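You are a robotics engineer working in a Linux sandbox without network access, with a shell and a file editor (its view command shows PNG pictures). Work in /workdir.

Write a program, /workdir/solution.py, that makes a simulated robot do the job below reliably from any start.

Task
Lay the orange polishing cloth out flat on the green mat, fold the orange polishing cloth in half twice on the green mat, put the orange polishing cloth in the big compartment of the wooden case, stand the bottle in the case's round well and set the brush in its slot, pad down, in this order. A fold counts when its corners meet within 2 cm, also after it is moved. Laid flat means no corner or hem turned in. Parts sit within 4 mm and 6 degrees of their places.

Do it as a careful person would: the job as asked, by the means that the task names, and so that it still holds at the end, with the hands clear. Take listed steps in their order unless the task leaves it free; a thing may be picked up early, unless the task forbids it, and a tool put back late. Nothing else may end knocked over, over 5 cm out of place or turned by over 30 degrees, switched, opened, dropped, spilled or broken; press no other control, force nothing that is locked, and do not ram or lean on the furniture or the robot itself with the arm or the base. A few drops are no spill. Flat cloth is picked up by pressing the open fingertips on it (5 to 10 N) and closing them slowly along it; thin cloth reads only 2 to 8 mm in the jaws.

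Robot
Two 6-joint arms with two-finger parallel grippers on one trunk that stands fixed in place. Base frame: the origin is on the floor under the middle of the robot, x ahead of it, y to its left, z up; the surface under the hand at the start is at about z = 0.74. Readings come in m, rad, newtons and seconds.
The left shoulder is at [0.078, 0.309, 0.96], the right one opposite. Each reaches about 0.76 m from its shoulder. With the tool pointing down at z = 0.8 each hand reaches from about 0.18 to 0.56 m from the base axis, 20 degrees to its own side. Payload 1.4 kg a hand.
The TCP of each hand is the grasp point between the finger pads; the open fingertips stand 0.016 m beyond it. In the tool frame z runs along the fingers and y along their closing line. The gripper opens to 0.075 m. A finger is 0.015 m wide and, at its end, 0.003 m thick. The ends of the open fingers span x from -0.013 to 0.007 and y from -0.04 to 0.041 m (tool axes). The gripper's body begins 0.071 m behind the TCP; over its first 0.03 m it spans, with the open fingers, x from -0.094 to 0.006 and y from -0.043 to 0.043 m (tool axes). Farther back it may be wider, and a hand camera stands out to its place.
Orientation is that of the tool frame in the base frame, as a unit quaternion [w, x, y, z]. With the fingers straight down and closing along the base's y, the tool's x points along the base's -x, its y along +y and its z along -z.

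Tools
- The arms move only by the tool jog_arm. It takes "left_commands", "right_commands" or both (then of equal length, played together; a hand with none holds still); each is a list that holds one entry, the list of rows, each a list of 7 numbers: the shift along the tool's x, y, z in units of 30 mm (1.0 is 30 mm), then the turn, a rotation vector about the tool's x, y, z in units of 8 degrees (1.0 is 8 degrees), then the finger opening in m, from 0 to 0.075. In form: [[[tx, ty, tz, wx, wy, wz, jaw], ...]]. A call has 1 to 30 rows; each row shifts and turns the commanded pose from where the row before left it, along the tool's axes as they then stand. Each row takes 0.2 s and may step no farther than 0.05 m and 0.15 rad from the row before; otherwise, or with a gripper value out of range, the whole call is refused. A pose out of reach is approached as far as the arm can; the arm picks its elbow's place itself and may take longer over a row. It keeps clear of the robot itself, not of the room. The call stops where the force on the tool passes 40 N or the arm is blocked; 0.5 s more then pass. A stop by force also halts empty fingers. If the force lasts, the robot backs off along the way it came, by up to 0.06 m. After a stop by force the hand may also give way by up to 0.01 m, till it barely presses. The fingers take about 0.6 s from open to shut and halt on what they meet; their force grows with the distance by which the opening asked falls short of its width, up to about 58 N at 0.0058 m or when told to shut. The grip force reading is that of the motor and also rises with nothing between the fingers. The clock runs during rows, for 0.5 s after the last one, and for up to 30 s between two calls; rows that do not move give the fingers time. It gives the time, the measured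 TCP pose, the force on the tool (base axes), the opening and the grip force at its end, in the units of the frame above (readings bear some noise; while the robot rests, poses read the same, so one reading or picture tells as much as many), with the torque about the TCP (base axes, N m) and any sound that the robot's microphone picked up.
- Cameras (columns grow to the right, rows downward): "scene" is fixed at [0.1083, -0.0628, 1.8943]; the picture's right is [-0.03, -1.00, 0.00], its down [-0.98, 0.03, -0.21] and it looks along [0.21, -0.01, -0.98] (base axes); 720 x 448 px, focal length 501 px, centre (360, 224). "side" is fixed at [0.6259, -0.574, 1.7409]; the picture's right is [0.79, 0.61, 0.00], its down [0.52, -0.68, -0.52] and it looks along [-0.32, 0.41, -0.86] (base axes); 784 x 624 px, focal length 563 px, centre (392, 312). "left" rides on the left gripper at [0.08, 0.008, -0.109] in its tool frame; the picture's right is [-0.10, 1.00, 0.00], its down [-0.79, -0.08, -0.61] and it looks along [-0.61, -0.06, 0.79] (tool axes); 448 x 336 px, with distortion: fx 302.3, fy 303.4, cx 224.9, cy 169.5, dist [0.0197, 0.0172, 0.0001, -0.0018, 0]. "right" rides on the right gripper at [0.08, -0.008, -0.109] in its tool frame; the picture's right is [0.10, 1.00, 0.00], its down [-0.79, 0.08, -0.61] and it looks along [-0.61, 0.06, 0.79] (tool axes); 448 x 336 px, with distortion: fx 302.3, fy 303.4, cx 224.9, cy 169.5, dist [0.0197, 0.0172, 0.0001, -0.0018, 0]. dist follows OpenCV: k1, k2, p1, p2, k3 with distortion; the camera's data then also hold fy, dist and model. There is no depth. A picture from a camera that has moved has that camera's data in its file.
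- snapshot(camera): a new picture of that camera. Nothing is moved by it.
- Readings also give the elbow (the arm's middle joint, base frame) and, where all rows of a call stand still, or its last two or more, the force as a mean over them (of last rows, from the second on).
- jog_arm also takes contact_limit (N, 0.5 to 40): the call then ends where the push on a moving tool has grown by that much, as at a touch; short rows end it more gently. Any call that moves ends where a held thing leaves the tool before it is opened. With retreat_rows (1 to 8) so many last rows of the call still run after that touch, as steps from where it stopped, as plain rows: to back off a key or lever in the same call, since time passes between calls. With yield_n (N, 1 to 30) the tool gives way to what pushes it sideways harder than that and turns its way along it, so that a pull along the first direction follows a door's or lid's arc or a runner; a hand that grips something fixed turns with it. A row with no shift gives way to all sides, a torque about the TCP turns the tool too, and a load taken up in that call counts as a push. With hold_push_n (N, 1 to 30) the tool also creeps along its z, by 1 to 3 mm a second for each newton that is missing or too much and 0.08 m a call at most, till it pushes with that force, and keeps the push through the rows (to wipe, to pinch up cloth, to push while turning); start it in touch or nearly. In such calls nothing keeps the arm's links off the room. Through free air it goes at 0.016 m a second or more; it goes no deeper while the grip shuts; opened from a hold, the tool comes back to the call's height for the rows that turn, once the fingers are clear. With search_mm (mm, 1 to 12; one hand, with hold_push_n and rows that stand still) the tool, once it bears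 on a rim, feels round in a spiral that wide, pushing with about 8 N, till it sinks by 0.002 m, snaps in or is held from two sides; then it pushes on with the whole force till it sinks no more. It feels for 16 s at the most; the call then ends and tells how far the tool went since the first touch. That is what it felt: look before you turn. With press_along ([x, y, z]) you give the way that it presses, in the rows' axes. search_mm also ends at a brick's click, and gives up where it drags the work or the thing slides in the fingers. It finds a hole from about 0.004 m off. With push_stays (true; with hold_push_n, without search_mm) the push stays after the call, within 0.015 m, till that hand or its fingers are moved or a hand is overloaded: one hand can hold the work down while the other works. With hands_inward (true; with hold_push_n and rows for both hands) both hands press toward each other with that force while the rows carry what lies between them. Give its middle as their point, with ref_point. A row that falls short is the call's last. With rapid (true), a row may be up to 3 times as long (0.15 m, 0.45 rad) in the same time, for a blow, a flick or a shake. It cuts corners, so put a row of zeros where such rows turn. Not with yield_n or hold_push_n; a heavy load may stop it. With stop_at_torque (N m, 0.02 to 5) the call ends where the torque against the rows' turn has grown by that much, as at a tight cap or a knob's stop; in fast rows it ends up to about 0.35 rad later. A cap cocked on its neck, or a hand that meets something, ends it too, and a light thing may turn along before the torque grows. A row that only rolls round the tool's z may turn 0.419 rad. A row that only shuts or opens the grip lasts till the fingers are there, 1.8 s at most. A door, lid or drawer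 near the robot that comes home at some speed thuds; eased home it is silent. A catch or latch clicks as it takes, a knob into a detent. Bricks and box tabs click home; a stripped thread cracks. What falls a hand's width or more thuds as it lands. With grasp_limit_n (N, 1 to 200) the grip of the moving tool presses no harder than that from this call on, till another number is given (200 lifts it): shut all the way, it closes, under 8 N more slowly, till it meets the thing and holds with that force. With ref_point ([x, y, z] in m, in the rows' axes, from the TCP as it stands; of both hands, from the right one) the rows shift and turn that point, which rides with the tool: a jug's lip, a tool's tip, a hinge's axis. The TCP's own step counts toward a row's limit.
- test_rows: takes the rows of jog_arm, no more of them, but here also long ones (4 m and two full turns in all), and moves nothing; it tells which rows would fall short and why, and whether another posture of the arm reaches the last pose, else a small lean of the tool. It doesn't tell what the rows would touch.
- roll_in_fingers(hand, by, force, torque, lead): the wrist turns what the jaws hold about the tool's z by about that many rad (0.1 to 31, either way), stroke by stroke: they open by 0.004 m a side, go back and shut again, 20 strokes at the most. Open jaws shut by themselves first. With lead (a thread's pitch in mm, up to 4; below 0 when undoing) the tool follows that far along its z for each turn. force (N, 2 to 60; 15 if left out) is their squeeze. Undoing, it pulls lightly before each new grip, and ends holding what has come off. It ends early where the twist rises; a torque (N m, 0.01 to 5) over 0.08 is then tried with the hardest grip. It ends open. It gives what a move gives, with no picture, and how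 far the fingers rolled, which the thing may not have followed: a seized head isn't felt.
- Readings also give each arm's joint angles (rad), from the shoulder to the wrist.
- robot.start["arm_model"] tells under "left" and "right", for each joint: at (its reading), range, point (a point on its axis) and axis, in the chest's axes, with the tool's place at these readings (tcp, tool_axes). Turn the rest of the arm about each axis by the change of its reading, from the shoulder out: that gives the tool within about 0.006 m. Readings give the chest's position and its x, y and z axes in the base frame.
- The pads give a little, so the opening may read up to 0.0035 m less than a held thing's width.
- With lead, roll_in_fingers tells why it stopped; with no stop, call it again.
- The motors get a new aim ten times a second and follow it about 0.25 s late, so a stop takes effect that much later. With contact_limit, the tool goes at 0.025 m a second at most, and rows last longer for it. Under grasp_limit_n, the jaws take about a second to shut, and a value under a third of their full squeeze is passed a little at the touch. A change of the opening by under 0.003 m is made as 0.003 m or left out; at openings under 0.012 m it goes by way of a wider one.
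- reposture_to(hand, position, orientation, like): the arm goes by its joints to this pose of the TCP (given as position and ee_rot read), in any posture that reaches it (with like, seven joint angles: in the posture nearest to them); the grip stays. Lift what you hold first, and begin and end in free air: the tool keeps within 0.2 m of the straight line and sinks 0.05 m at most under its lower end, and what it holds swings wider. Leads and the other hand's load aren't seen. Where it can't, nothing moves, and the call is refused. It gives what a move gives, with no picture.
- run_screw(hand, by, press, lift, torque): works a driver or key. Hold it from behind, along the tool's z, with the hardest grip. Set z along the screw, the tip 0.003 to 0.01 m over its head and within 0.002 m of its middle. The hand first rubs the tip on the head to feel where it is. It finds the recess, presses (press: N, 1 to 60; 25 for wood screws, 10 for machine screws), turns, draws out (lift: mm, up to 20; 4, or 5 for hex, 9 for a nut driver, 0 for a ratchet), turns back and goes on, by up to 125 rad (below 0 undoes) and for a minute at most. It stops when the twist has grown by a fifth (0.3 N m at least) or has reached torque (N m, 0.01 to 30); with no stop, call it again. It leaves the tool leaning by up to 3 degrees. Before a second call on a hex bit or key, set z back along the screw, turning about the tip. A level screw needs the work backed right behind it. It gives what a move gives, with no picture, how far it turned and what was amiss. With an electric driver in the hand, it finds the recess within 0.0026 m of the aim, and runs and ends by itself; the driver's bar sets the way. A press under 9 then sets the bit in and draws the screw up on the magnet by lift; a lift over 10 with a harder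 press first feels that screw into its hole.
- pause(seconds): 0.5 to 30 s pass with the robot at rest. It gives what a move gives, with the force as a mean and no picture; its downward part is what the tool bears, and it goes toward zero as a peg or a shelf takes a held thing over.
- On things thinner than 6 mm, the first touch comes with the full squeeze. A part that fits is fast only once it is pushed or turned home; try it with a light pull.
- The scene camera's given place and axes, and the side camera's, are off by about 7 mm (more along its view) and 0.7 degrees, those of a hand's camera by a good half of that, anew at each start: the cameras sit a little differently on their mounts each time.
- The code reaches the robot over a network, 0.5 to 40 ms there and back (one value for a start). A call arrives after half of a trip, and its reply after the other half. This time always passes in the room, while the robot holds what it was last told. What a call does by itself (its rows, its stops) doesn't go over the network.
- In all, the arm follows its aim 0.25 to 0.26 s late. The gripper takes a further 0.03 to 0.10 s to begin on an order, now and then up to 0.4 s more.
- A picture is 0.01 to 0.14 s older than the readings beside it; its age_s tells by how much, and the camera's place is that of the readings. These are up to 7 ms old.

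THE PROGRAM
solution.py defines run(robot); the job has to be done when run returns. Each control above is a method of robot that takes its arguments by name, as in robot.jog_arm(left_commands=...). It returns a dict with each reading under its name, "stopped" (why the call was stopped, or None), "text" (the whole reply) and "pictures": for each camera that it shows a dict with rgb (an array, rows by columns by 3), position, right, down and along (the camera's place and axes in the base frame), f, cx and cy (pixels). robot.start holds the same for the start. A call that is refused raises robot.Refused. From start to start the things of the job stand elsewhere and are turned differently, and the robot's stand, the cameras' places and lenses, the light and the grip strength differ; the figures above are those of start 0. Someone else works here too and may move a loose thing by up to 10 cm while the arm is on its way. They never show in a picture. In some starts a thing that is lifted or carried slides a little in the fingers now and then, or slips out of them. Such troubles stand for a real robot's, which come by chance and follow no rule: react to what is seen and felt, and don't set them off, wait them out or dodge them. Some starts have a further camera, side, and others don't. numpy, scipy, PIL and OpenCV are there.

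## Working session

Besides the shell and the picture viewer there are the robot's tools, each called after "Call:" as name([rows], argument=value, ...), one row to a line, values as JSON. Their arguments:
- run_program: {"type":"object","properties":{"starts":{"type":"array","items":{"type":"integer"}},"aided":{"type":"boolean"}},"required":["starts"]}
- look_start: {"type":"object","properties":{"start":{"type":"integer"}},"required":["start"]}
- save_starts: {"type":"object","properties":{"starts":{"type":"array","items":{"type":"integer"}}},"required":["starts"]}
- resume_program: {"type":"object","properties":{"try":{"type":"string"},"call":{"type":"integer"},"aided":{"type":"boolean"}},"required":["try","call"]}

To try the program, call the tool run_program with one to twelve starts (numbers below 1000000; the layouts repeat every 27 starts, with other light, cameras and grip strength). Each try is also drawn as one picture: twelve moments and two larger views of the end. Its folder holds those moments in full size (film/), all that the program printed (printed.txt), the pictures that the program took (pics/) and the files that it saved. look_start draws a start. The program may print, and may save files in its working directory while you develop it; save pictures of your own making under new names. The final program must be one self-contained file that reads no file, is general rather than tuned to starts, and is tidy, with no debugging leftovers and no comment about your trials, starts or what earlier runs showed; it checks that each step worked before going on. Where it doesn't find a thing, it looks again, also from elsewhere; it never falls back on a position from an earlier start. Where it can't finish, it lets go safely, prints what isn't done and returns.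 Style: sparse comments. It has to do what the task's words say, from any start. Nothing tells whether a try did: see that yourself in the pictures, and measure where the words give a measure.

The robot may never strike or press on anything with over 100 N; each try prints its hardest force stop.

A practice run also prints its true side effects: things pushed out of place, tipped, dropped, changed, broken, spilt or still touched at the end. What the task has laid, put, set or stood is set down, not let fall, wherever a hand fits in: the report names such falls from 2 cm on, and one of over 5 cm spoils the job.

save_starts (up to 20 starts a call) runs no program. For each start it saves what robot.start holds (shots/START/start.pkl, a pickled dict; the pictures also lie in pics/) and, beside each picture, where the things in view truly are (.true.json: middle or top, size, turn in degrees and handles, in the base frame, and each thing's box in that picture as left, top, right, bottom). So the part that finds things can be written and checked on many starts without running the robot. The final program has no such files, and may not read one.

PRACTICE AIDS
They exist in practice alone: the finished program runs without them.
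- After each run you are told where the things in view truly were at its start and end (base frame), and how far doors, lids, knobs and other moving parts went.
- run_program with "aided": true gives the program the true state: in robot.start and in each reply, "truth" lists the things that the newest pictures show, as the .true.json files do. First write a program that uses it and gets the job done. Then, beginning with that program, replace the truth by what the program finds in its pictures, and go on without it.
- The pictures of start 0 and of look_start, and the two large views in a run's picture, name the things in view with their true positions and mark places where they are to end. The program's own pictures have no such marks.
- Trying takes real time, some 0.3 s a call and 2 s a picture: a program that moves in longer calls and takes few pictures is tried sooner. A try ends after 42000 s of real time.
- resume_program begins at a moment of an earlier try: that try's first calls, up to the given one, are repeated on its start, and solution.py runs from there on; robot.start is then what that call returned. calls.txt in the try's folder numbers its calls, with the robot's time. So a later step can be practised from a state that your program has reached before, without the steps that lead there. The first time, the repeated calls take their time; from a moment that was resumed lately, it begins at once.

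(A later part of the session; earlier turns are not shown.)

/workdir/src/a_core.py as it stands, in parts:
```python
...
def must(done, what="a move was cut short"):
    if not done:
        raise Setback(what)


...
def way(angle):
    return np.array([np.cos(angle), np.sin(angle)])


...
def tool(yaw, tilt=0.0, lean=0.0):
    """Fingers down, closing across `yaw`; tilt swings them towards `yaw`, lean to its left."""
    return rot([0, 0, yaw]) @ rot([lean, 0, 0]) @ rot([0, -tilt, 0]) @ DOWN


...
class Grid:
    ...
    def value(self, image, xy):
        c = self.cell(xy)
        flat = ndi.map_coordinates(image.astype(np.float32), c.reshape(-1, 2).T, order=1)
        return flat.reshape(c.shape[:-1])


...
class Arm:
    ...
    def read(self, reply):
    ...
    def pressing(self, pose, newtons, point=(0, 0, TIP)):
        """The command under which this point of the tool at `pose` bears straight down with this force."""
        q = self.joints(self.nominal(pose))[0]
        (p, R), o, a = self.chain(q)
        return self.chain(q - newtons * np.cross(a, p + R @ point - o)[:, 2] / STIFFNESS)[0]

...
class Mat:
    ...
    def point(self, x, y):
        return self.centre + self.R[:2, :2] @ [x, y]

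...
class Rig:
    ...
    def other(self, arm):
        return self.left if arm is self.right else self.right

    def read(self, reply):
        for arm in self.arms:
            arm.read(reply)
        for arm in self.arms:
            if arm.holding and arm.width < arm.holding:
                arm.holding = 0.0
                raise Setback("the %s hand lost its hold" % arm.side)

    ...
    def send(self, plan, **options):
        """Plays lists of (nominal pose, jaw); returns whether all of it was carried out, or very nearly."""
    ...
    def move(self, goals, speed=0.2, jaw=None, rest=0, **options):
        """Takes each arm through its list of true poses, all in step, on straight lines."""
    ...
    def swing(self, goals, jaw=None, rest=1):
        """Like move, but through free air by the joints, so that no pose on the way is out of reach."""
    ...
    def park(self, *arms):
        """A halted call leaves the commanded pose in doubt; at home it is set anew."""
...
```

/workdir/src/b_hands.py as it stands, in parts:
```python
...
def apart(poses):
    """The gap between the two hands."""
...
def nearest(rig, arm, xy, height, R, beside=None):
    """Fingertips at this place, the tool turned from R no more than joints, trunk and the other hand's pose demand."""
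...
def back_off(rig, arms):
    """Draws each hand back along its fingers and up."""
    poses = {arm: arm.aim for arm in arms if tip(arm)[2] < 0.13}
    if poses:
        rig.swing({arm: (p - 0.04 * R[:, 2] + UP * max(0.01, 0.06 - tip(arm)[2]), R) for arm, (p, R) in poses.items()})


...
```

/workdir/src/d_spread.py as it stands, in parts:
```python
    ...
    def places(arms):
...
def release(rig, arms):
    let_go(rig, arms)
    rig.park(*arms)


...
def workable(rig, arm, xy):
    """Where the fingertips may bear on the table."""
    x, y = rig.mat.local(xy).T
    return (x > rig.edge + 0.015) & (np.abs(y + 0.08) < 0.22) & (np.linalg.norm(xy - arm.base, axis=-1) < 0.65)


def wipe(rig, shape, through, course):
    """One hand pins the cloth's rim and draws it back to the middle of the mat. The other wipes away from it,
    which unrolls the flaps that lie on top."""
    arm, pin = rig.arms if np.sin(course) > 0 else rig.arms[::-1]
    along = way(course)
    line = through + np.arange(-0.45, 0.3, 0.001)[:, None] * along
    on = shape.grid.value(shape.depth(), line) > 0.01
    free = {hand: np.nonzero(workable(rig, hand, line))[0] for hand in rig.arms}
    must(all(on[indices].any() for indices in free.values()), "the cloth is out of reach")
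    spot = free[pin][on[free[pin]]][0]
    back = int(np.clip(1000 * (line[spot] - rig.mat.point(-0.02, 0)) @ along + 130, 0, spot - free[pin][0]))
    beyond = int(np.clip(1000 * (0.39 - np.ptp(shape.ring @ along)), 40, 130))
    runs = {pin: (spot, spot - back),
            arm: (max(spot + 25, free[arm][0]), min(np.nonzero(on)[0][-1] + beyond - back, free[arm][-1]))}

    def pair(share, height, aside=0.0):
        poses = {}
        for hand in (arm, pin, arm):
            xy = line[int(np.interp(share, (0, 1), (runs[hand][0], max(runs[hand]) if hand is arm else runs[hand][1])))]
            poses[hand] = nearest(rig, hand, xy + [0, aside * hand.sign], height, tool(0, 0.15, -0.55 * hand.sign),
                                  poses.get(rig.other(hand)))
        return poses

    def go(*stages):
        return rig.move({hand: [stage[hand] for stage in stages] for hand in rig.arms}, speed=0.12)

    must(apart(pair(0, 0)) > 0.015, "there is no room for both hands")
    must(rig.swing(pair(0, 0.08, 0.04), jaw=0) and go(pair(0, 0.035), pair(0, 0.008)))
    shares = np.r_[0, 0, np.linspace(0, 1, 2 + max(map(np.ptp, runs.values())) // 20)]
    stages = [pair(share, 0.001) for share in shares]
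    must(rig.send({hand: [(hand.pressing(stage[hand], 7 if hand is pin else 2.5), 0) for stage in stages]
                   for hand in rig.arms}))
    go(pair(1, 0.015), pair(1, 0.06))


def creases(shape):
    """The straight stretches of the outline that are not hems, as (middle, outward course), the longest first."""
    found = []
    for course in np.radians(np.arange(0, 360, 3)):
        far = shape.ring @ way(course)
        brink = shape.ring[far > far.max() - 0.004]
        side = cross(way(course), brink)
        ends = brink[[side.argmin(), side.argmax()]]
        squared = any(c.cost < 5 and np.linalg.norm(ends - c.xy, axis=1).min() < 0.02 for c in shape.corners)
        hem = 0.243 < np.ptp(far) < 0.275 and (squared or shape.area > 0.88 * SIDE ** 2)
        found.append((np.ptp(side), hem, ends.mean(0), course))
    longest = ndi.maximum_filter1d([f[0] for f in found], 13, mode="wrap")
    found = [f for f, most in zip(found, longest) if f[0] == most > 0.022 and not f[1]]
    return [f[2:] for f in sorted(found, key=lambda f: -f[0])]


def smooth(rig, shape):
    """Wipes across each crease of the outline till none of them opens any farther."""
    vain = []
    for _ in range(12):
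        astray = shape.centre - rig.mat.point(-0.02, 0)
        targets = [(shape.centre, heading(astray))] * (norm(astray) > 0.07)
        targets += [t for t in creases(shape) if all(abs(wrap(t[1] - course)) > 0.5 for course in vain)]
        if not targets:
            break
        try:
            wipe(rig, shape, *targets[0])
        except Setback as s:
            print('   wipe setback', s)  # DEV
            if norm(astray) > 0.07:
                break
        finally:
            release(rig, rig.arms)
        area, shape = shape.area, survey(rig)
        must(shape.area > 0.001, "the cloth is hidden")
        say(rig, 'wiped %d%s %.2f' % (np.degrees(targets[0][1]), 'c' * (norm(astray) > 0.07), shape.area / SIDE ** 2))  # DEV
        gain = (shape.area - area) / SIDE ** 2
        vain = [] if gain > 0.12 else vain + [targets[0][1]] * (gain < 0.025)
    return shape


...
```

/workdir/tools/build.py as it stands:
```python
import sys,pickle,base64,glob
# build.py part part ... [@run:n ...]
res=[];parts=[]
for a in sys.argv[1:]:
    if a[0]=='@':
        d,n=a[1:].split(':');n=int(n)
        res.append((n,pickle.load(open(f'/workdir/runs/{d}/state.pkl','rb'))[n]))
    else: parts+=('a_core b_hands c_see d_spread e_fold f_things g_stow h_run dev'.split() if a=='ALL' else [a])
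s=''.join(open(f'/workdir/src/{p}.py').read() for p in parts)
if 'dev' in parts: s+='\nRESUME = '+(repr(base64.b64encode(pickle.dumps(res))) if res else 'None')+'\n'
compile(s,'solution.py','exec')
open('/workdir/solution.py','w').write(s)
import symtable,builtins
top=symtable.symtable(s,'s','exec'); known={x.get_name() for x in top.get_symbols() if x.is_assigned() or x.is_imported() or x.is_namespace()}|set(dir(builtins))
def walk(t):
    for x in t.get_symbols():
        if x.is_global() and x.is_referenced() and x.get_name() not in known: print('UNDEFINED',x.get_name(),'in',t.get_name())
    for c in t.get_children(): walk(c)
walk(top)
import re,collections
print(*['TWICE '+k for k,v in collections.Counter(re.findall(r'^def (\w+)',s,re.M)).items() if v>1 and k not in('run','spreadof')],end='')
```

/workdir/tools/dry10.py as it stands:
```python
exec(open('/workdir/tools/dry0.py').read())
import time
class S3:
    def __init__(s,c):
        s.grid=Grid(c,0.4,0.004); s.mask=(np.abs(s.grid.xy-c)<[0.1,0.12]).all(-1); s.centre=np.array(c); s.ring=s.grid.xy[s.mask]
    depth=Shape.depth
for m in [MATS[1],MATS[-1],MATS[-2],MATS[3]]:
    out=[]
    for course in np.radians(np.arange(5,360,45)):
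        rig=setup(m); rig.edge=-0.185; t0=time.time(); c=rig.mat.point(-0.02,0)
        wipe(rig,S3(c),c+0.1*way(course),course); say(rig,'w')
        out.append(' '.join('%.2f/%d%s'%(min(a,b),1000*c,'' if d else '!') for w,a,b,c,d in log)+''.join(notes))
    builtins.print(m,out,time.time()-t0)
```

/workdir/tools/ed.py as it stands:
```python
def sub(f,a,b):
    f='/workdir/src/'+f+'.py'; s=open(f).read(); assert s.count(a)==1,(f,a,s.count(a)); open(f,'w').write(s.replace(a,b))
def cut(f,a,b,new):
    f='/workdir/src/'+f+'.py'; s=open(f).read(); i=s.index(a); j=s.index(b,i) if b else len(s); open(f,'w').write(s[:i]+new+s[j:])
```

Call:
run_program(starts=[54,55,56,57,59,60,62,63,64,66,75,80], aided=true)

```text
start 54: the program ran to its end; ended at 189 s after 130 calls; force stops 0; side effects: none; picture: runs/207_start54/film.png
truly, at the start (base frame, m): orange polishing cloth middle [0.447, -0.444, 0.756], its own corners [[0.411, -0.342, 0.741], [0.452, -0.416, 0.741], [0.53, -0.51, 0.741], [0.487, -0.414, 0.741]], 26% lying open; green mat top [0.475, -0.155, 0.74], turned -90.0 degrees; big compartment of the wooden case top [0.435, 0.198, 0.75], turned -90.0 degrees; cleaner bottle middle [0.5, 0.435, 0.789], turned -43.0 degrees; record brush middle [0.399, 0.332, 0.76], turned -81.0 degrees; cleaning job tray middle [0.435, 0.21, 0.747], turned -90.0 degrees; wooden case middle [0.435, 0.168, 0.758], turned -90.0 degrees
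truly, at the end (base frame, m): orange polishing cloth middle [0.477, -0.104, 0.742], its own corners [[0.371, 0.024, 0.748], [0.345, -0.22, 0.742], [0.579, -0.239, 0.747], [0.595, -0.006, 0.759]], 89% lying open; green mat top [0.475, -0.155, 0.74], turned -90.0 degrees; big compartment of the wooden case top [0.435, 0.198, 0.75], turned -90.0 degrees; cleaner bottle middle [0.5, 0.435, 0.789], turned -43.0 degrees; record brush middle [0.399, 0.332, 0.76], turned -81.0 degrees; cleaning job tray middle [0.435, 0.21, 0.747], turned -90.0 degrees; wooden case middle [0.435, 0.168, 0.758], turned -90.0 degrees
truly, parts that move: channel one fader slides from 0 (shut) to 70 (open) mm: 0 at the start, 0 to 0 on the way, 0 at the end; channel two fader slides from 0 (shut) to 70 (open) mm: 8 at the start, 8 to 8 on the way, 8 at the end; channel three fader slides from 0 (shut) to 70 (open) mm: 4 at the start, 4 to 4 on the way, 4 at the end; channel four fader slides from 0 (shut) to 70 (open) mm: 0 at the start, 0 to 0 on the way, 0 at the end; rack amplifier power switch turns from -13 (shut) to 13 (open) degrees: -13 at the start, -13 to -13 on the way, -13 at the end

start 55: the program ran to its end; ended at 194 s after 129 calls; force stops 0; side effects: none; picture: runs/207_start55/film.png
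truly, at the start (base frame, m): orange polishing cloth middle [0.497, -0.466, 0.757], its own corners [[0.425, -0.378, 0.741], [0.483, -0.442, 0.741], [0.597, -0.46, 0.741], [0.466, -0.53, 0.741]], 27% lying open; green mat top [0.525, -0.155, 0.74], turned -90.0 degrees; big compartment of the wooden case top [0.485, 0.198, 0.75], turned -90.0 degrees; cleaner bottle middle [0.554, 0.421, 0.789], turned 162.0 degrees; record brush middle [0.449, 0.332, 0.76], turned -81.0 degrees; cleaning job tray middle [0.485, 0.21, 0.747], turned -90.0 degrees; wooden case middle [0.485, 0.168, 0.758], turned -90.0 degrees
truly, at the end (base frame, m): orange polishing cloth middle [0.512, -0.12, 0.741], its own corners [[0.387, 0.01, 0.741], [0.642, 0.002, 0.741], [0.638, -0.251, 0.743], [0.381, -0.246, 0.741]], 100% lying open; green mat top [0.525, -0.155, 0.74], turned -90.0 degrees; big compartment of the wooden case top [0.485, 0.198, 0.75], turned -90.0 degrees; cleaner bottle middle [0.554, 0.421, 0.789], turned 162.0 degrees; record brush middle [0.449, 0.332, 0.76], turned -81.0 degrees; cleaning job tray middle [0.485, 0.21, 0.747], turned -90.0 degrees; wooden case middle [0.485, 0.168, 0.758], turned -90.0 degrees
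truly, parts that move: channel one fader slides from 0 (shut) to 70 (open) mm: 0 at the start, 0 to 0 on the way, 0 at the end; channel two fader slides from 0 (shut) to 70 (open) mm: 8 at the start, 8 to 8 on the way, 8 at the end; channel three fader slides from 0 (shut) to 70 (open) mm: 4 at the start, 4 to 4 on the way, 4 at the end; channel four fader slides from 0 (shut) to 70 (open) mm: 0 at the start, 0 to 0 on the way, 0 at the end; channel five fader slides from 0 (shut) to 70 (open) mm: 8 at the start, 8 to 8 on the way, 8 at the end

start 56: the program ran to its end; ended at 180 s after 128 calls; force stops 0; side effects: none; picture: runs/207_start56/film.png
truly, at the start (base frame, m): orange polishing cloth middle [0.508, -0.236, 0.757], its own corners [[0.471, -0.146, 0.741], [0.516, -0.216, 0.741], [0.597, -0.288, 0.741], [0.5, -0.174, 0.776]], 23% lying open; green mat top [0.525, -0.005, 0.74], turned -90.0 degrees; big compartment of the wooden case top [0.485, 0.348, 0.75], turned -90.0 degrees; cleaner bottle middle [0.54, 0.547, 0.789], turned 124.0 degrees; record brush middle [0.449, 0.482, 0.76], turned -81.0 degrees; cleaning job tray middle [0.485, 0.36, 0.747], turned -90.0 degrees; wooden case middle [0.485, 0.318, 0.758], turned -90.0 degrees
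truly, at the end (base frame, m): orange polishing cloth middle [0.472, 0.046, 0.746], its own corners [[0.625, 0.11, 0.741], [0.491, 0.103, 0.741], [0.316, 0.05, 0.733], [0.528, -0.032, 0.742]], 43% lying open; green mat top [0.525, -0.005, 0.74], turned -90.0 degrees; big compartment of the wooden case top [0.485, 0.348, 0.75], turned -90.0 degrees; cleaner bottle middle [0.54, 0.547, 0.789], turned 124.0 degrees; record brush middle [0.449, 0.482, 0.76], turned -81.0 degrees; cleaning job tray middle [0.485, 0.36, 0.747], turned -90.0 degrees; wooden case middle [0.485, 0.318, 0.758], turned -90.0 degrees; channel one fader middle [0.485, -0.647, 0.789], slid to 0.0 (shut 0.0, open 0.07); channel two fader middle [0.481, -0.678, 0.789], slid to 0.008 (shut 0.0, open 0.07); channel three fader middle [0.466, -0.704, 0.789], slid to 0.004 (shut 0.0, open 0.07); channel four fader middle [0.451, -0.731, 0.789], slid to 0.0 (shut 0.0, open 0.07); channel five fader middle [0.447, -0.762, 0.789], slid to 0.008 (shut 0.0, open 0.07); channel six fader middle [0.432, -0.788, 0.789], slid to 0.004 (shut 0.0, open 0.07)
truly, parts that move: channel one fader slides from 0 (shut) to 70 (open) mm: 0 at the start, 0 to 0 on the way, 0 at the end; channel two fader slides from 0 (shut) to 70 (open) mm: 8 at the start, 8 to 8 on the way, 8 at the end; channel three fader slides from 0 (shut) to 70 (open) mm: 4 at the start, 4 to 4 on the way, 4 at the end; channel four fader slides from 0 (shut) to 70 (open) mm: 0 at the start, 0 to 0 on the way, 0 at the end; channel five fader slides from 0 (shut) to 70 (open) mm: 8 at the start, 8 to 8 on the way, 8 at the end; channel six fader slides from 0 (shut) to 70 (open) mm: 4 at the start, 4 to 4 on the way, 4 at the end

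start 57: the program ran to its end; ended at 146 s after 97 calls; force stops 0; side effects: none; picture: runs/207_start57/film.png
truly, at the start (base frame, m): orange polishing cloth middle [0.541, -0.464, 0.759], its own corners [[0.508, -0.372, 0.741], [0.549, -0.44, 0.741], [0.622, -0.532, 0.741], [0.56, -0.426, 0.76]], 24% lying open; green mat top [0.525, -0.155, 0.74], turned -90.0 degrees; big compartment of the wooden case top [0.485, 0.198, 0.75], turned -90.0 degrees; cleaner bottle middle [0.576, 0.42, 0.789], turned 148.0 degrees; record brush middle [0.449, 0.332, 0.76], turned -81.0 degrees; cleaning job tray middle [0.485, 0.21, 0.747], turned -90.0 degrees; wooden case middle [0.485, 0.168, 0.758], turned -90.0 degrees
truly, at the end (base frame, m): orange polishing cloth middle [0.571, -0.137, 0.751], its own corners [[0.522, 0.004, 0.741], [0.559, -0.045, 0.741], [0.62, -0.268, 0.741], [0.612, -0.123, 0.744]], 35% lying open; green mat top [0.525, -0.155, 0.74], turned -90.0 degrees; big compartment of the wooden case top [0.485, 0.198, 0.75], turned -90.0 degrees; cleaner bottle middle [0.576, 0.42, 0.789], turned 148.0 degrees; record brush middle [0.449, 0.332, 0.76], turned -81.0 degrees; cleaning job tray middle [0.485, 0.21, 0.747], turned -90.0 degrees; wooden case middle [0.485, 0.168, 0.758], turned -90.0 degrees
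truly, parts that move: channel one fader slides from 0 (shut) to 70 (open) mm: 0 at the start, 0 to 0 on the way, 0 at the end; channel three fader slides from 0 (shut) to 70 (open) mm: 4 at the start, 4 to 4 on the way, 4 at the end; channel four fader slides from 0 (shut) to 70 (open) mm: 0 at the start, 0 to 0 on the way, 0 at the end; channel six fader slides from 0 (shut) to 70 (open) mm: 4 at the start, 4 to 4 on the way, 4 at the end; effect fader slides from 0 (shut) to 70 (open) mm: 0 at the start, 0 to 0 on the way, 0 at the end

start 59: the program ran to its end; ended at 200 s after 127 calls; force stops 0; side effects: none; picture: runs/207_start59/film.png
truly, at the start (base frame, m): orange polishing cloth middle [0.467, -0.252, 0.757], its own corners [[0.46, -0.148, 0.741], [0.478, -0.227, 0.741], [0.526, -0.345, 0.741], [0.504, -0.221, 0.75]], 23% lying open; green mat top [0.475, 0.045, 0.74], turned -90.0 degrees; big compartment of the wooden case top [0.435, 0.398, 0.75], turned -90.0 degrees; cleaner bottle middle [0.495, 0.646, 0.789], turned -20.0 degrees; record brush middle [0.399, 0.532, 0.76], turned -81.0 degrees; cleaning job tray middle [0.435, 0.41, 0.747], turned -90.0 degrees; wooden case middle [0.435, 0.368, 0.758], turned -90.0 degrees
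truly, at the end (base frame, m): orange polishing cloth middle [0.55, -0.012, 0.749], its own corners [[0.439, -0.079, 0.742], [0.537, -0.089, 0.741], [0.551, 0.123, 0.741], [0.556, -0.073, 0.763]], 27% lying open; green mat top [0.475, 0.045, 0.74], turned -90.0 degrees; big compartment of the wooden case top [0.435, 0.398, 0.75], turned -90.0 degrees; cleaner bottle middle [0.495, 0.646, 0.789], turned -20.0 degrees; record brush middle [0.399, 0.532, 0.76], turned -81.0 degrees; cleaning job tray middle [0.435, 0.41, 0.747], turned -90.0 degrees; wooden case middle [0.435, 0.368, 0.758], turned -90.0 degrees; channel one fader middle [0.435, -0.597, 0.789], slid to 0.0 (shut 0.0, open 0.07); channel two fader middle [0.431, -0.628, 0.789], slid to 0.008 (shut 0.0, open 0.07); channel three fader middle [0.416, -0.654, 0.789], slid to 0.004 (shut 0.0, open 0.07); channel four fader middle [0.401, -0.681, 0.789], slid to 0.0 (shut 0.0, open 0.07); channel five fader middle [0.397, -0.712, 0.789], slid to 0.008 (shut 0.0, open 0.07); channel six fader middle [0.382, -0.738, 0.789], slid to 0.004 (shut 0.0, open 0.07); effect fader middle [0.367, -0.764, 0.789], slid to 0.0 (shut 0.0, open 0.07); group fader middle [0.355, -0.796, 0.789], slid to 0.0 (shut 0.0, open 0.07); mixer effect mute button middle [0.385, -0.79, 0.787], slid to -0.0 (shut 0.0, open 0.002)
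truly, parts that move: channel one fader slides from 0 (shut) to 70 (open) mm: 0 at the start, 0 to 0 on the way, 0 at the end; channel two fader slides from 0 (shut) to 70 (open) mm: 8 at the start, 8 to 8 on the way, 8 at the end; channel three fader slides from 0 (shut) to 70 (open) mm: 4 at the start, 4 to 4 on the way, 4 at the end; channel four fader slides from 0 (shut) to 70 (open) mm: 0 at the start, 0 to 0 on the way, 0 at the end; channel five fader slides from 0 (shut) to 70 (open) mm: 8 at the start, 8 to 8 on the way, 8 at the end; channel six fader slides from 0 (shut) to 70 (open) mm: 4 at the start, 4 to 4 on the way, 4 at the end; effect fader slides from 0 (shut) to 70 (open) mm: 0 at the start, 0 to 0 on the way, 0 at the end; group fader slides from 0 (shut) to 70 (open) mm: 0 at the start, 0 to 0 on the way, 0 at the end

start 60: the program ran to its end; ended at 155 s after 103 calls; force stops 0; side effects: none; picture: runs/207_start60/film.png
truly, at the start (base frame, m): orange polishing cloth middle [0.467, -0.399, 0.757], its own corners [[0.415, -0.306, 0.741], [0.476, -0.368, 0.741], [0.572, -0.44, 0.741], [0.403, -0.442, 0.741]], 30% lying open; green mat top [0.475, -0.105, 0.74], turned -90.0 degrees; big compartment of the wooden case top [0.435, 0.248, 0.75], turned -90.0 degrees; cleaner bottle middle [0.499, 0.487, 0.789], turned 25.0 degrees; record brush middle [0.399, 0.382, 0.76], turned -81.0 degrees; cleaning job tray middle [0.435, 0.26, 0.747], turned -90.0 degrees; wooden case middle [0.435, 0.218, 0.758], turned -90.0 degrees
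truly, at the end (base frame, m): orange polishing cloth middle [0.579, -0.069, 0.75], its own corners [[0.464, -0.095, 0.741], [0.55, 0.016, 0.75], [0.562, 0.006, 0.771], [0.63, -0.215, 0.741]], 41% lying open; green mat top [0.475, -0.105, 0.74], turned -90.0 degrees; big compartment of the wooden case top [0.435, 0.248, 0.75], turned -90.0 degrees; cleaner bottle middle [0.499, 0.487, 0.789], turned 25.0 degrees; record brush middle [0.399, 0.382, 0.76], turned -81.0 degrees; cleaning job tray middle [0.435, 0.26, 0.747], turned -90.0 degrees; wooden case middle [0.435, 0.218, 0.758], turned -90.0 degrees; channel one fader middle [0.434, -0.747, 0.789], slid to 0.0 (shut 0.0, open 0.07); channel two fader middle [0.431, -0.778, 0.789], slid to 0.008 (shut 0.0, open 0.07)
truly, parts that move: channel one fader slides from 0 (shut) to 70 (open) mm: 0 at the start, 0 to 0 on the way, 0 at the end; channel two fader slides from 0 (shut) to 70 (open) mm: 8 at the start, 8 to 8 on the way, 8 at the end

start 62: the program ran to its end; ended at 204 s after 129 calls; force stops 0; side effects: none; picture: runs/207_start62/film.png
truly, at the start (base frame, m): orange polishing cloth middle [0.462, -0.385, 0.754], its own corners [[0.44, -0.281, 0.741], [0.469, -0.356, 0.741], [0.56, -0.476, 0.741], [0.374, -0.395, 0.741]], 35% lying open; green mat top [0.425, -0.055, 0.74], turned -90.0 degrees; big compartment of the wooden case top [0.385, 0.298, 0.75], turned -90.0 degrees; cleaner bottle middle [0.453, 0.543, 0.789], turned -13.0 degrees; record brush middle [0.349, 0.432, 0.76], turned -81.0 degrees; cleaning job tray middle [0.385, 0.31, 0.747], turned -90.0 degrees; wooden case middle [0.385, 0.268, 0.758], turned -90.0 degrees
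truly, at the end (base frame, m): orange polishing cloth middle [0.419, -0.017, 0.741], its own corners [[0.292, 0.112, 0.745], [0.545, 0.11, 0.741], [0.548, -0.146, 0.744], [0.29, -0.146, 0.741]], 100% lying open; green mat top [0.425, -0.055, 0.74], turned -90.0 degrees; big compartment of the wooden case top [0.385, 0.298, 0.75], turned -90.0 degrees; cleaner bottle middle [0.453, 0.543, 0.789], turned -13.0 degrees; record brush middle [0.349, 0.432, 0.76], turned -81.0 degrees; cleaning job tray middle [0.385, 0.31, 0.747], turned -90.0 degrees; wooden case middle [0.385, 0.268, 0.758], turned -90.0 degrees; channel one fader middle [0.384, -0.697, 0.789], slid to 0.0 (shut 0.0, open 0.07); channel two fader middle [0.381, -0.728, 0.789], slid to 0.008 (shut 0.0, open 0.07); channel three fader middle [0.366, -0.755, 0.789], slid to 0.004 (shut 0.0, open 0.07); channel four fader middle [0.351, -0.781, 0.789], slid to 0.0 (shut 0.0, open 0.07); channel five fader middle [0.347, -0.812, 0.789], slid to 0.008 (shut 0.0, open 0.07)
truly, parts that move: channel one fader slides from 0 (shut) to 70 (open) mm: 0 at the start, 0 to 0 on the way, 0 at the end; channel two fader slides from 0 (shut) to 70 (open) mm: 8 at the start, 8 to 8 on the way, 8 at the end; channel three fader slides from 0 (shut) to 70 (open) mm: 4 at the start, 4 to 4 on the way, 4 at the end; channel four fader slides from 0 (shut) to 70 (open) mm: 0 at the start, 0 to 0 on the way, 0 at the end; channel five fader slides from 0 (shut) to 70 (open) mm: 8 at the start, 8 to 8 on the way, 8 at the end; channel six fader slides from 0 (shut) to 70 (open) mm: 4 at the start, 4 to 4 on the way, 4 at the end; effect fader slides from 0 (shut) to 70 (open) mm: 0 at the start, 0 to 0 on the way, 0 at the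 end

start 63: the program ran to its end; ended at 235 s after 150 calls; force stops 0; side effects: none; picture: runs/207_start63/film.png
truly, at the start (base frame, m): orange polishing cloth middle [0.479, -0.374, 0.756], its own corners [[0.497, -0.263, 0.741], [0.505, -0.345, 0.741], [0.541, -0.465, 0.741], [0.406, -0.353, 0.741]], 30% lying open; green mat top [0.525, -0.105, 0.74], turned -90.0 degrees; big compartment of the wooden case top [0.485, 0.248, 0.75], turned -90.0 degrees; cleaner bottle middle [0.486, 0.496, 0.789], turned -94.0 degrees; record brush middle [0.449, 0.382, 0.76], turned -81.0 degrees; cleaning job tray middle [0.485, 0.26, 0.747], turned -90.0 degrees; wooden case middle [0.485, 0.218, 0.758], turned -90.0 degrees
truly, at the end (base frame, m): orange polishing cloth middle [0.517, -0.066, 0.742], its own corners [[0.64, -0.193, 0.741], [0.39, -0.191, 0.741], [0.392, 0.059, 0.741], [0.645, 0.06, 0.741]], 95% lying open; green mat top [0.525, -0.105, 0.74], turned -90.0 degrees; big compartment of the wooden case top [0.485, 0.248, 0.75], turned -90.0 degrees; cleaner bottle middle [0.486, 0.496, 0.789], turned -94.0 degrees; record brush middle [0.449, 0.382, 0.76], turned -81.0 degrees; cleaning job tray middle [0.485, 0.26, 0.747], turned -90.0 degrees; wooden case middle [0.485, 0.218, 0.758], turned -90.0 degrees; channel one fader middle [0.484, -0.748, 0.789], slid to 0.0 (shut 0.0, open 0.07)
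truly, parts that move: channel one fader slides from 0 (shut) to 70 (open) mm: 0 at the start, 0 to 0 on the way, 0 at the end

start 64: the program ran to its end; ended at 211 s after 132 calls; force stops 0; side effects: none; picture: runs/207_start64/film.png
truly, at the start (base frame, m): orange polishing cloth middle [0.471, -0.449, 0.757], its own corners [[0.434, -0.355, 0.741], [0.466, -0.429, 0.741], [0.555, -0.503, 0.741], [0.5, -0.4, 0.745]], 27% lying open; green mat top [0.475, -0.105, 0.74], turned -90.0 degrees; big compartment of the wooden case top [0.435, 0.248, 0.75], turned -90.0 degrees; cleaner bottle middle [0.495, 0.382, 0.794], turned -75.0 degrees; record brush middle [0.399, 0.382, 0.76], turned -81.0 degrees; cleaning job tray middle [0.435, 0.26, 0.747], turned -90.0 degrees; wooden case middle [0.435, 0.218, 0.758], turned -90.0 degrees
truly, at the end (base frame, m): orange polishing cloth middle [0.519, -0.131, 0.746], its own corners [[0.376, -0.223, 0.755], [0.513, -0.18, 0.742], [0.527, 0.028, 0.748], [0.558, -0.197, 0.755]], 39% lying open; green mat top [0.475, -0.105, 0.74], turned -90.0 degrees; big compartment of the wooden case top [0.435, 0.248, 0.75], turned -90.0 degrees; cleaner bottle middle [0.495, 0.382, 0.794], turned -75.0 degrees; record brush middle [0.399, 0.382, 0.76], turned -81.0 degrees; cleaning job tray middle [0.435, 0.26, 0.747], turned -90.0 degrees; wooden case middle [0.435, 0.218, 0.758], turned -90.0 degrees; channel one fader middle [0.434, -0.747, 0.789], slid to 0.0 (shut 0.0, open 0.07); channel two fader middle [0.431, -0.778, 0.789], slid to 0.008 (shut 0.0, open 0.07)
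truly, parts that move: channel one fader slides from 0 (shut) to 70 (open) mm: 0 at the start, 0 to 0 on the way, 0 at the end; channel two fader slides from 0 (shut) to 70 (open) mm: 8 at the start, 8 to 8 on the way, 8 at the end; channel three fader slides from 0 (shut) to 70 (open) mm: 4 at the start, 4 to 4 on the way, 4 at the end; channel four fader slides from 0 (shut) to 70 (open) mm: 0 at the start, 0 to 0 on the way, 0 at the end

start 66: the program ran to its end; ended at 189 s after 127 calls; force stops 0; side effects: none; picture: runs/207_start66/film.png
truly, at the start (base frame, m): orange polishing cloth middle [0.416, -0.271, 0.757], its own corners [[0.419, -0.165, 0.741], [0.415, -0.247, 0.741], [0.467, -0.361, 0.741], [0.456, -0.253, 0.741]], 25% lying open; green mat top [0.475, -0.005, 0.74], turned -90.0 degrees; big compartment of the wooden case top [0.435, 0.348, 0.75], turned -90.0 degrees; cleaner bottle middle [0.472, 0.583, 0.789], turned -25.0 degrees; record brush middle [0.399, 0.482, 0.76], turned -81.0 degrees; cleaning job tray middle [0.435, 0.36, 0.747], turned -90.0 degrees; wooden case middle [0.435, 0.318, 0.758], turned -90.0 degrees
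truly, at the end (base frame, m): orange polishing cloth middle [0.574, -0.029, 0.746], its own corners [[0.63, 0.096, 0.751], [0.568, -0.107, 0.744], [0.434, -0.111, 0.741], [0.49, 0.07, 0.741]], 60% lying open; green mat top [0.475, -0.005, 0.74], turned -90.0 degrees; big compartment of the wooden case top [0.435, 0.348, 0.75], turned -90.0 degrees; cleaner bottle middle [0.472, 0.583, 0.789], turned -25.0 degrees; record brush middle [0.399, 0.482, 0.76], turned -81.0 degrees; cleaning job tray middle [0.435, 0.36, 0.747], turned -90.0 degrees; wooden case middle [0.435, 0.318, 0.758], turned -90.0 degrees; channel one fader middle [0.435, -0.647, 0.789], slid to 0.0 (shut 0.0, open 0.07); channel two fader middle [0.431, -0.678, 0.789], slid to 0.008 (shut 0.0, open 0.07); channel three fader middle [0.416, -0.705, 0.789], slid to 0.004 (shut 0.0, open 0.07); channel four fader middle [0.401, -0.731, 0.789], slid to 0.0 (shut 0.0, open 0.07); channel five fader middle [0.397, -0.762, 0.789], slid to 0.008 (shut 0.0, open 0.07); channel six fader middle [0.382, -0.788, 0.789], slid to 0.004 (shut 0.0, open 0.07)
truly, parts that move: channel one fader slides from 0 (shut) to 70 (open) mm: 0 at the start, 0 to 0 on the way, 0 at the end; channel two fader slides from 0 (shut) to 70 (open) mm: 8 at the start, 8 to 8 on the way, 8 at the end; channel three fader slides from 0 (shut) to 70 (open) mm: 4 at the start, 4 to 4 on the way, 4 at the end; channel four fader slides from 0 (shut) to 70 (open) mm: 0 at the start, 0 to 0 on the way, 0 at the end; channel five fader slides from 0 (shut) to 70 (open) mm: 8 at the start, 8 to 8 on the way, 8 at the end; channel six fader slides from 0 (shut) to 70 (open) mm: 4 at the start, 4 to 4 on the way, 4 at the end; effect fader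 slides from 0 (shut) to 70 (open) mm: 0 at the start, 0 to 0 on the way, 0 at the end

start 75: the program ran to its end; ended at 182 s after 133 calls; force stops 0; side effects: none; picture: runs/207_start75/film.png
truly, at the start (base frame, m): orange polishing cloth middle [0.498, -0.327, 0.757], its own corners [[0.483, -0.223, 0.741], [0.485, -0.309, 0.741], [0.556, -0.415, 0.741], [0.536, -0.292, 0.741]], 26% lying open; green mat top [0.575, -0.055, 0.74], turned -90.0 degrees; big compartment of the wooden case top [0.535, 0.298, 0.75], turned -90.0 degrees; cleaner bottle middle [0.585, 0.518, 0.789], turned -89.0 degrees; record brush middle [0.499, 0.432, 0.76], turned -81.0 degrees; cleaning job tray middle [0.535, 0.31, 0.747], turned -90.0 degrees
truly, at the end (base frame, m): orange polishing cloth middle [0.606, -0.051, 0.748], its own corners [[0.664, 0.089, 0.772], [0.546, -0.097, 0.747], [0.509, -0.13, 0.779], [0.607, 0.003, 0.741]], 42% lying open; green mat top [0.575, -0.055, 0.74], turned -90.0 degrees; big compartment of the wooden case top [0.535, 0.298, 0.75], turned -90.0 degrees; cleaner bottle middle [0.585, 0.518, 0.789], turned -89.0 degrees; record brush middle [0.499, 0.432, 0.76], turned -81.0 degrees; cleaning job tray middle [0.535, 0.31, 0.747], turned -90.0 degrees; wooden case middle [0.535, 0.268, 0.758], turned -90.0 degrees; channel one fader middle [0.534, -0.698, 0.789], slid to 0.0 (shut 0.0, open 0.07)
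truly, parts that move: channel one fader slides from 0 (shut) to 70 (open) mm: 0 at the start, 0 to 0 on the way, 0 at the end; channel two fader slides from 0 (shut) to 70 (open) mm: 8 at the start, 8 to 8 on the way, 8 at the end; channel three fader slides from 0 (shut) to 70 (open) mm: 4 at the start, 4 to 4 on the way, 4 at the end; channel four fader slides from 0 (shut) to 70 (open) mm: 0 at the start, 0 to 0 on the way, 0 at the end; channel five fader slides from 0 (shut) to 70 (open) mm: 8 at the start, 8 to 8 on the way, 8 at the end; channel six fader slides from 0 (shut) to 70 (open) mm: 4 at the start, 4 to 4 on the way, 4 at the end; effect fader slides from 0 (shut) to 70 (open) mm: 0 at the start, 0 to 0 on the way, 0 at the end; group fader slides from 0 (shut) to 70 (open) mm: 0 at the start, 0 to 0 on the way, 0 at the end

start 80: the program ran to its end; ended at 207 s after 136 calls; force stops 0; side effects: none; picture: runs/207_start80/film.png
truly, at the start (base frame, m): orange polishing cloth middle [0.49, -0.536, 0.752], its own corners [[0.504, -0.432, 0.741], [0.511, -0.514, 0.741], [0.526, -0.588, 0.694], [0.519, -0.53, 0.752]], 20% lying open; green mat top [0.525, -0.155, 0.74], turned -90.0 degrees; big compartment of the wooden case top [0.485, 0.198, 0.75], turned -90.0 degrees; cleaner bottle middle [0.545, 0.332, 0.794], turned -75.0 degrees; record brush middle [0.449, 0.332, 0.76], turned -81.0 degrees; cleaning job tray middle [0.485, 0.21, 0.747], turned -90.0 degrees; wooden case middle [0.485, 0.168, 0.758], turned -90.0 degrees
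truly, at the end (base frame, m): orange polishing cloth middle [0.597, -0.117, 0.749], its own corners [[0.498, -0.216, 0.741], [0.564, -0.222, 0.759], [0.593, -0.007, 0.769], [0.551, 0.001, 0.742]], 45% lying open; green mat top [0.525, -0.155, 0.74], turned -90.0 degrees; big compartment of the wooden case top [0.485, 0.198, 0.75], turned -90.0 degrees; cleaner bottle middle [0.545, 0.332, 0.794], turned -75.0 degrees; record brush middle [0.449, 0.332, 0.76], turned -81.0 degrees; cleaning job tray middle [0.485, 0.21, 0.747], turned -90.0 degrees; wooden case middle [0.485, 0.168, 0.758], turned -90.0 degrees
truly, parts that move: channel one fader slides from 0 (shut) to 70 (open) mm: 0 at the start, 0 to 0 on the way, 0 at the end; channel two fader slides from 0 (shut) to 70 (open) mm: 8 at the start, 8 to 8 on the way, 8 at the end; channel three fader slides from 0 (shut) to 70 (open) mm: 4 at the start, 4 to 4 on the way, 4 at the end; channel four fader slides from 0 (shut) to 70 (open) mm: 0 at the start, 0 to 0 on the way, 0 at the end; channel five fader slides from 0 (shut) to 70 (open) mm: 8 at the start, 8 to 8 on the way, 8 at the end
```

```bash
cd /workdir; python3 tools/rounds.py '207_*'
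```

```text
207_start54 
     a.24@53
     R:c2~77/w23 t27@68 L:c0~2/w22 h28 fo@88 R:c1~0/w18 h21 ly201 a1.00@121
     W33:90 EXC TypeError: can't multiply sequence by non-int of type 'numpy.bool' [('main', 2311)]
207_start55 
     a.27@53
     R:c2~2/w20 t27@68 L:c0~2/w21 h26 fo@87 R:c3~1/w17 h20 ly170 a1.00@122
     m3 m2 FLAT@129,194s
207_start56 
     a.23@53
     R:c0~9/w35 t20@69 L:c2~18/w26 h20 fo@88 R:c1~8/w10 h23 ly249 a.39@119
     W102c:42 EXC TypeError: can't multiply sequence by non-int of type 'numpy.bool' [('main', 2311)]
207_start57 
     a.23@53
     R:c2~78/w31 t21@68 L:c0~1/w20 h20 fo@87 a.31@93
     x W357:31 EXC TypeError: can't multiply sequence by non-int of type 'numpy.bool' [('main', 2311)]
207_start59 
     a.23@53
     R:c0~8/w23 t26@69 L:c2~9/w28 h25 fo@88 R:c1~3/w23 h18 ly57 h18 a.22@118
     W-29c:23 EXC TypeError: can't multiply sequence by non-int of type 'numpy.bool' [('main', 2311)]
207_start60 
     a.30@53
     R:c3~1/w16 t20@69 L:c1~37/w44 h20 fo@88 notoolR[-59,72] a.44@94
     W6c:39 EXC TypeError: can't multiply sequence by non-int of type 'numpy.bool' [('main', 2311)]
207_start62 
     a.34@53
     R:c2~0/w22 t32@68 L:c0~2/w22 h29 fo@86 R:c3~1/w22 h22 ly204 a1.01@122
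     m3 m2 FLAT@129,204s
207_start63 
     a.29@53
     R:c0~3/w27 t24@69 L:c2~2/w23 h25 fo@89 R:c1~13/w15 h18 ly188 a.98@122
     m8 m3 m3 m6 m6 FLAT@150,235s
207_start64 
     a.26@53
     R:c0~8/w22 t25@69 L:c2~1/w22 h27 fo@90 R:c1~49/w20 h15 ly105 h15 a.34@123
     W147:36 EXC TypeError: can't multiply sequence by non-int of type 'numpy.bool' [('main', 2311)]
207_start66 
     a.24@53
     R:c2~3/w19 t25@68 L:c0~0/w22 h25 fo@87 R:c1~1/w22 h19 ly162 h19 a.61@118
     W354:59 EXC TypeError: can't multiply sequence by non-int of type 'numpy.bool' [('main', 2311)]
207_start75 
     a.24@53
     R:c2~66/w18 t25@68 L:c0~1/w22 h26 fo@88 R:c1~48/w18 h22 ly125 h23 a.37@124
     W3:40 EXC TypeError: can't multiply sequence by non-int of type 'numpy.bool' [('main', 2311)]
207_start80 
     a.17@53
     R:c0~5/w41 t19@69 notoolL[21,18] t20@76 L:c2~71/w88 h21 fo@96 R:c1~25/w20 h19 ly138 h18 a.42@127
     W26c:43 EXC TypeError: can't multiply sequence by non-int of type 'numpy.bool' [('main', 2311)]
```

```bash
cd /workdir && sed -i 's/vain + \[targets\[0\]\[1\]\] \* (gain < 0.025)/vain + [targets[0][1]] * bool(gain < 0.025)/' src/d_spread.py && tail -4 runs/207_start54/log.txt && S=0.45 G=1 python3 tools/fp.py survey 6 260 207_start54:120:999 207_start57:92:999 207_start59:117:999 207_start60:93:999 207_start64:122:999 207_start66:117:999 207_start75:123:999 207_start80:126:999 207_start56:118:999; grep -n -A12 "^12[2-8]" runs/207_start54/calls.txt | cut -c1-150 | head -12
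```

```text
[112 154s] over1 open 0.78 top 19 [[-212,158,-28],[-199,-72,-57],[6,-107,8],[-8,126,19]] w [250, 249]
[121 171s] free area 1.00 stray 16 open 0.99 top 18 [[-126,182,3],[-142,-67,5],[112,-92,6],[107,143,18]] w [250, 250]
[130 189s] wiped 33 0.90 open 0.89 top 19 [[-104,179,8],[-130,-65,2],[104,-84,7],[120,149,19]] w [250, 250]
EXC TypeError: can't multiply sequence by non-int of type 'numpy.bool' [('main', 2311)]
122:122 175.5 s jog_arm
123:123 177.1 s jog_arm
124:124 181.3 s jog_arm
125:125 182.8 s jog_arm
126:126 184.8 s jog_arm
127:127 185.9 s jog_arm
128:128 189.4 s jog_arm
129-129 189.4 s snapshot
130-130 189.5 s snapshot
```

View /workdir/view/t.png

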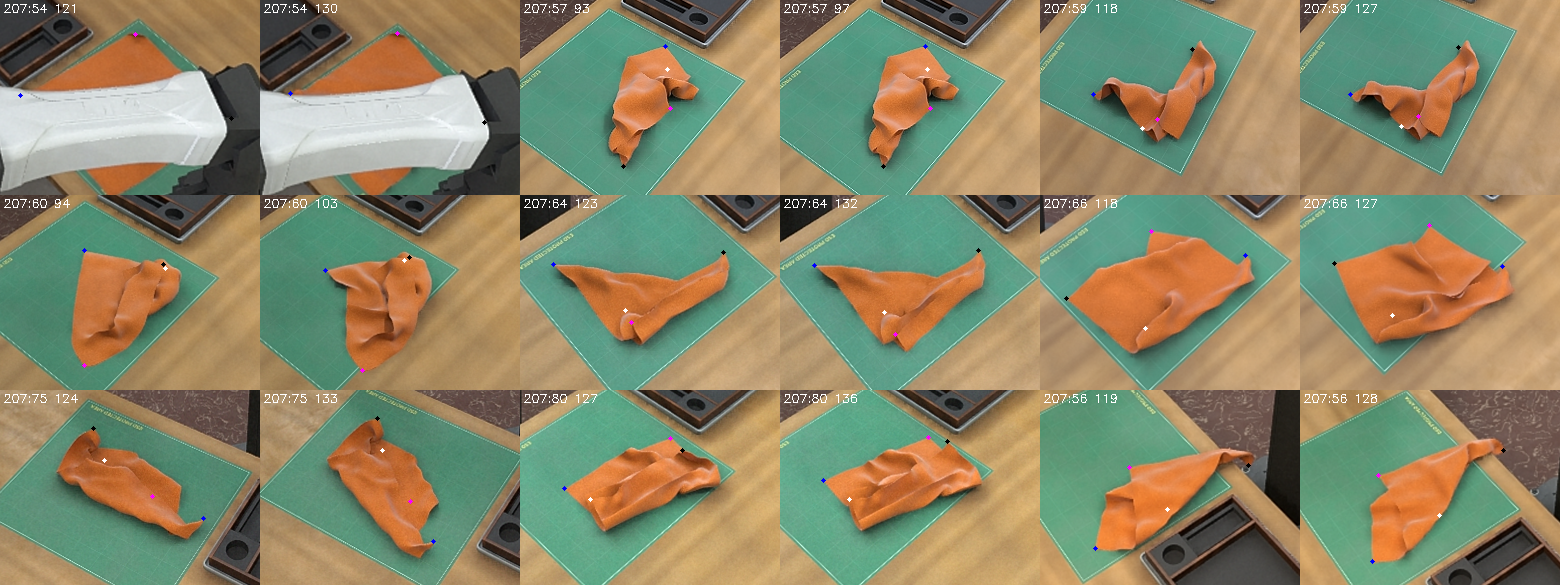

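```bash
cd /workdir && cat > /tmp/e.py <<'EOF'
exec(open('tools/ed.py').read())
cut('d_spread','def wipe(rig, shape, through, course):','def creases(shape):','''def wipe(rig, shape, through, course):
    """One hand draws the cloth back to the middle of the mat by its rim and pins it there. The other wipes away
    from it, which unrolls the flaps that lie on top."""
    arm, pin = rig.arms if np.sin(course) > 0.2 * np.cos(course) else rig.arms[::-1]
    along = way(course)
    line = through + np.arange(-0.45, 0.3, 0.001)[:, None] * along
    depth = shape.grid.value(shape.depth(), line)
    free = {hand: np.nonzero(workable(rig, hand, line))[0] for hand in rig.arms}
    spots = free[pin][depth[free[pin]] > 0.014]
    must(len(spots) and len(free[arm]), "the cloth is out of reach")
    back = int(np.clip(1000 * (line[spots[0]] - rig.mat.point(-0.02, 0)) @ along + 120, 0, spots[0] - free[pin][0]))
    beyond = int(np.clip(1000 * (0.39 - np.ptp(shape.ring @ along)), 40, 130))
    held, end = spots[0] - back, np.nonzero(depth > 0)[0][-1] + beyond - back

    def pair(places, heights, aside=0.0):
        poses = {}
        for hand in (arm, pin, arm):
            xy = line[int(np.clip(places[hand is arm], *free[hand][[0, -1]]))] + [0, aside * hand.sign]
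            poses[hand] = nearest(rig, hand, xy, heights[hand is arm], tool(0, 0.15, -0.55 * hand.sign),
                                  poses.get(rig.other(hand)))
        must(apart(poses) > 0.015, "there is no room for both hands")
        return poses

    def go(*stages):
        must(rig.move({hand: [stage[hand] for stage in stages] for hand in rig.arms}, speed=0.12))

    first = spots[0], spots[0] + 25
    steps = [(pair((i, i + 25), (0.001, 0.04)), (4, 0)) for i in np.r_[[spots[0]] * 2, spots[0]:held:-14]]
    steps += [(pair((held, held + 25), (0.001, height)), (7, 0)) for height in (0.04, 0.02, 0.006)]
    steps += [(pair((held, i), (0.001, 0.001)), (7, 2.5)) for i in np.r_[held + 25, held + 25:end:20, end, end]]
    must(rig.swing(pair(first, (0.08, 0.08), 0.04), jaw=0))
    go(pair(first, (0.035, 0.05)), pair(first, (0.008, 0.04)))
    must(rig.send({hand: [(hand.pressing(poses[hand], push[hand is arm]), 0) for poses, push in steps]
                   for hand in rig.arms}))
    go(*(pair((held, end), (height, height)) for height in (0.015, 0.06)))


''')
sub('d_spread','''        finally:
            release(rig, rig.arms)
        area, shape''','''        finally:
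            back_off(rig, rig.arms)
            rig.park()
        area, shape''')
EOF
python3 /tmp/e.py; python3 tools/dry10.py; python3 tools/build.py $(cat tools/ALL) exp94; sed -n 80,200p src/dev.py | grep -n "def \|pickle"; cat tools/lib.py | head -40
```

```text
(0.525, -0.155) ['0.12/29', '0.12/46!', '0.12/94', '0.12/95', '0.12/30', '0.12/29', '0.12/29', '0.12/29'] 0.7905552387237549
(0.575, -0.055) ['0.12/29', '0.12/29', '0.12/52', '0.12/70', '0.10/29', '0.12/36', '0.12/29', '0.12/29'] 0.8515446186065674
(0.425, -0.005) ['0.12/29!', '0.37/29', '0.36/29', '0.35/29', '0.12/29', '0.31/29', '0.36/29', '0.12/29!'] 0.6866531372070312
(0.475, 0.045) ['0.12/29', '0.12/29', '0.36/29', '0.13/29', '0.10/29', '0.12/29', '0.25/29', '0.12/29'] 0.7299072742462158
2:    pickle.dump(_data[-1], open('d%03d.pkl' % len(_data), 'wb'))
3:def tell(rig, what, thing, view=None):
13:def shot(rig, arm, label): keep(rig, label, [rig.look(arm)])
14:def all3(rig, label, third='side'):
16:def closeups(rig, what):
22:def rel(rig, name, yaw, cam=None):
26:def ordered(rig):
29:def gauge(rig, what):
import pickle,glob
_s=''.join(open('/workdir/src/%s.py'%p).read() for p in 'a_core b_hands c_see d_spread e_fold f_things g_stow'.split())
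exec(_s)
def mk(d):
    v=View.__new__(View); v.__dict__.update(d); return v
def recs(d,*labels):
    for f in sorted(glob.glob(d+'/d[0-9]*.pkl')):
        r=pickle.load(open(f,'rb'))
        if r['label'] in labels: r['run']=d.rstrip('/').split('/')[-1].replace('_start',':'); yield r
def sheet(ims,cols,name='t'):
    ims=list(ims)
    while len(ims)%cols: ims.append(ims[0]*0)
    cv2.imwrite('/workdir/view/%s.png'%name,np.vstack([np.hstack(ims[i:i+cols]) for i in range(0,len(ims),cols)]))
def mm(v): return np.round(np.asarray(v)*1000).astype(int).tolist()
```

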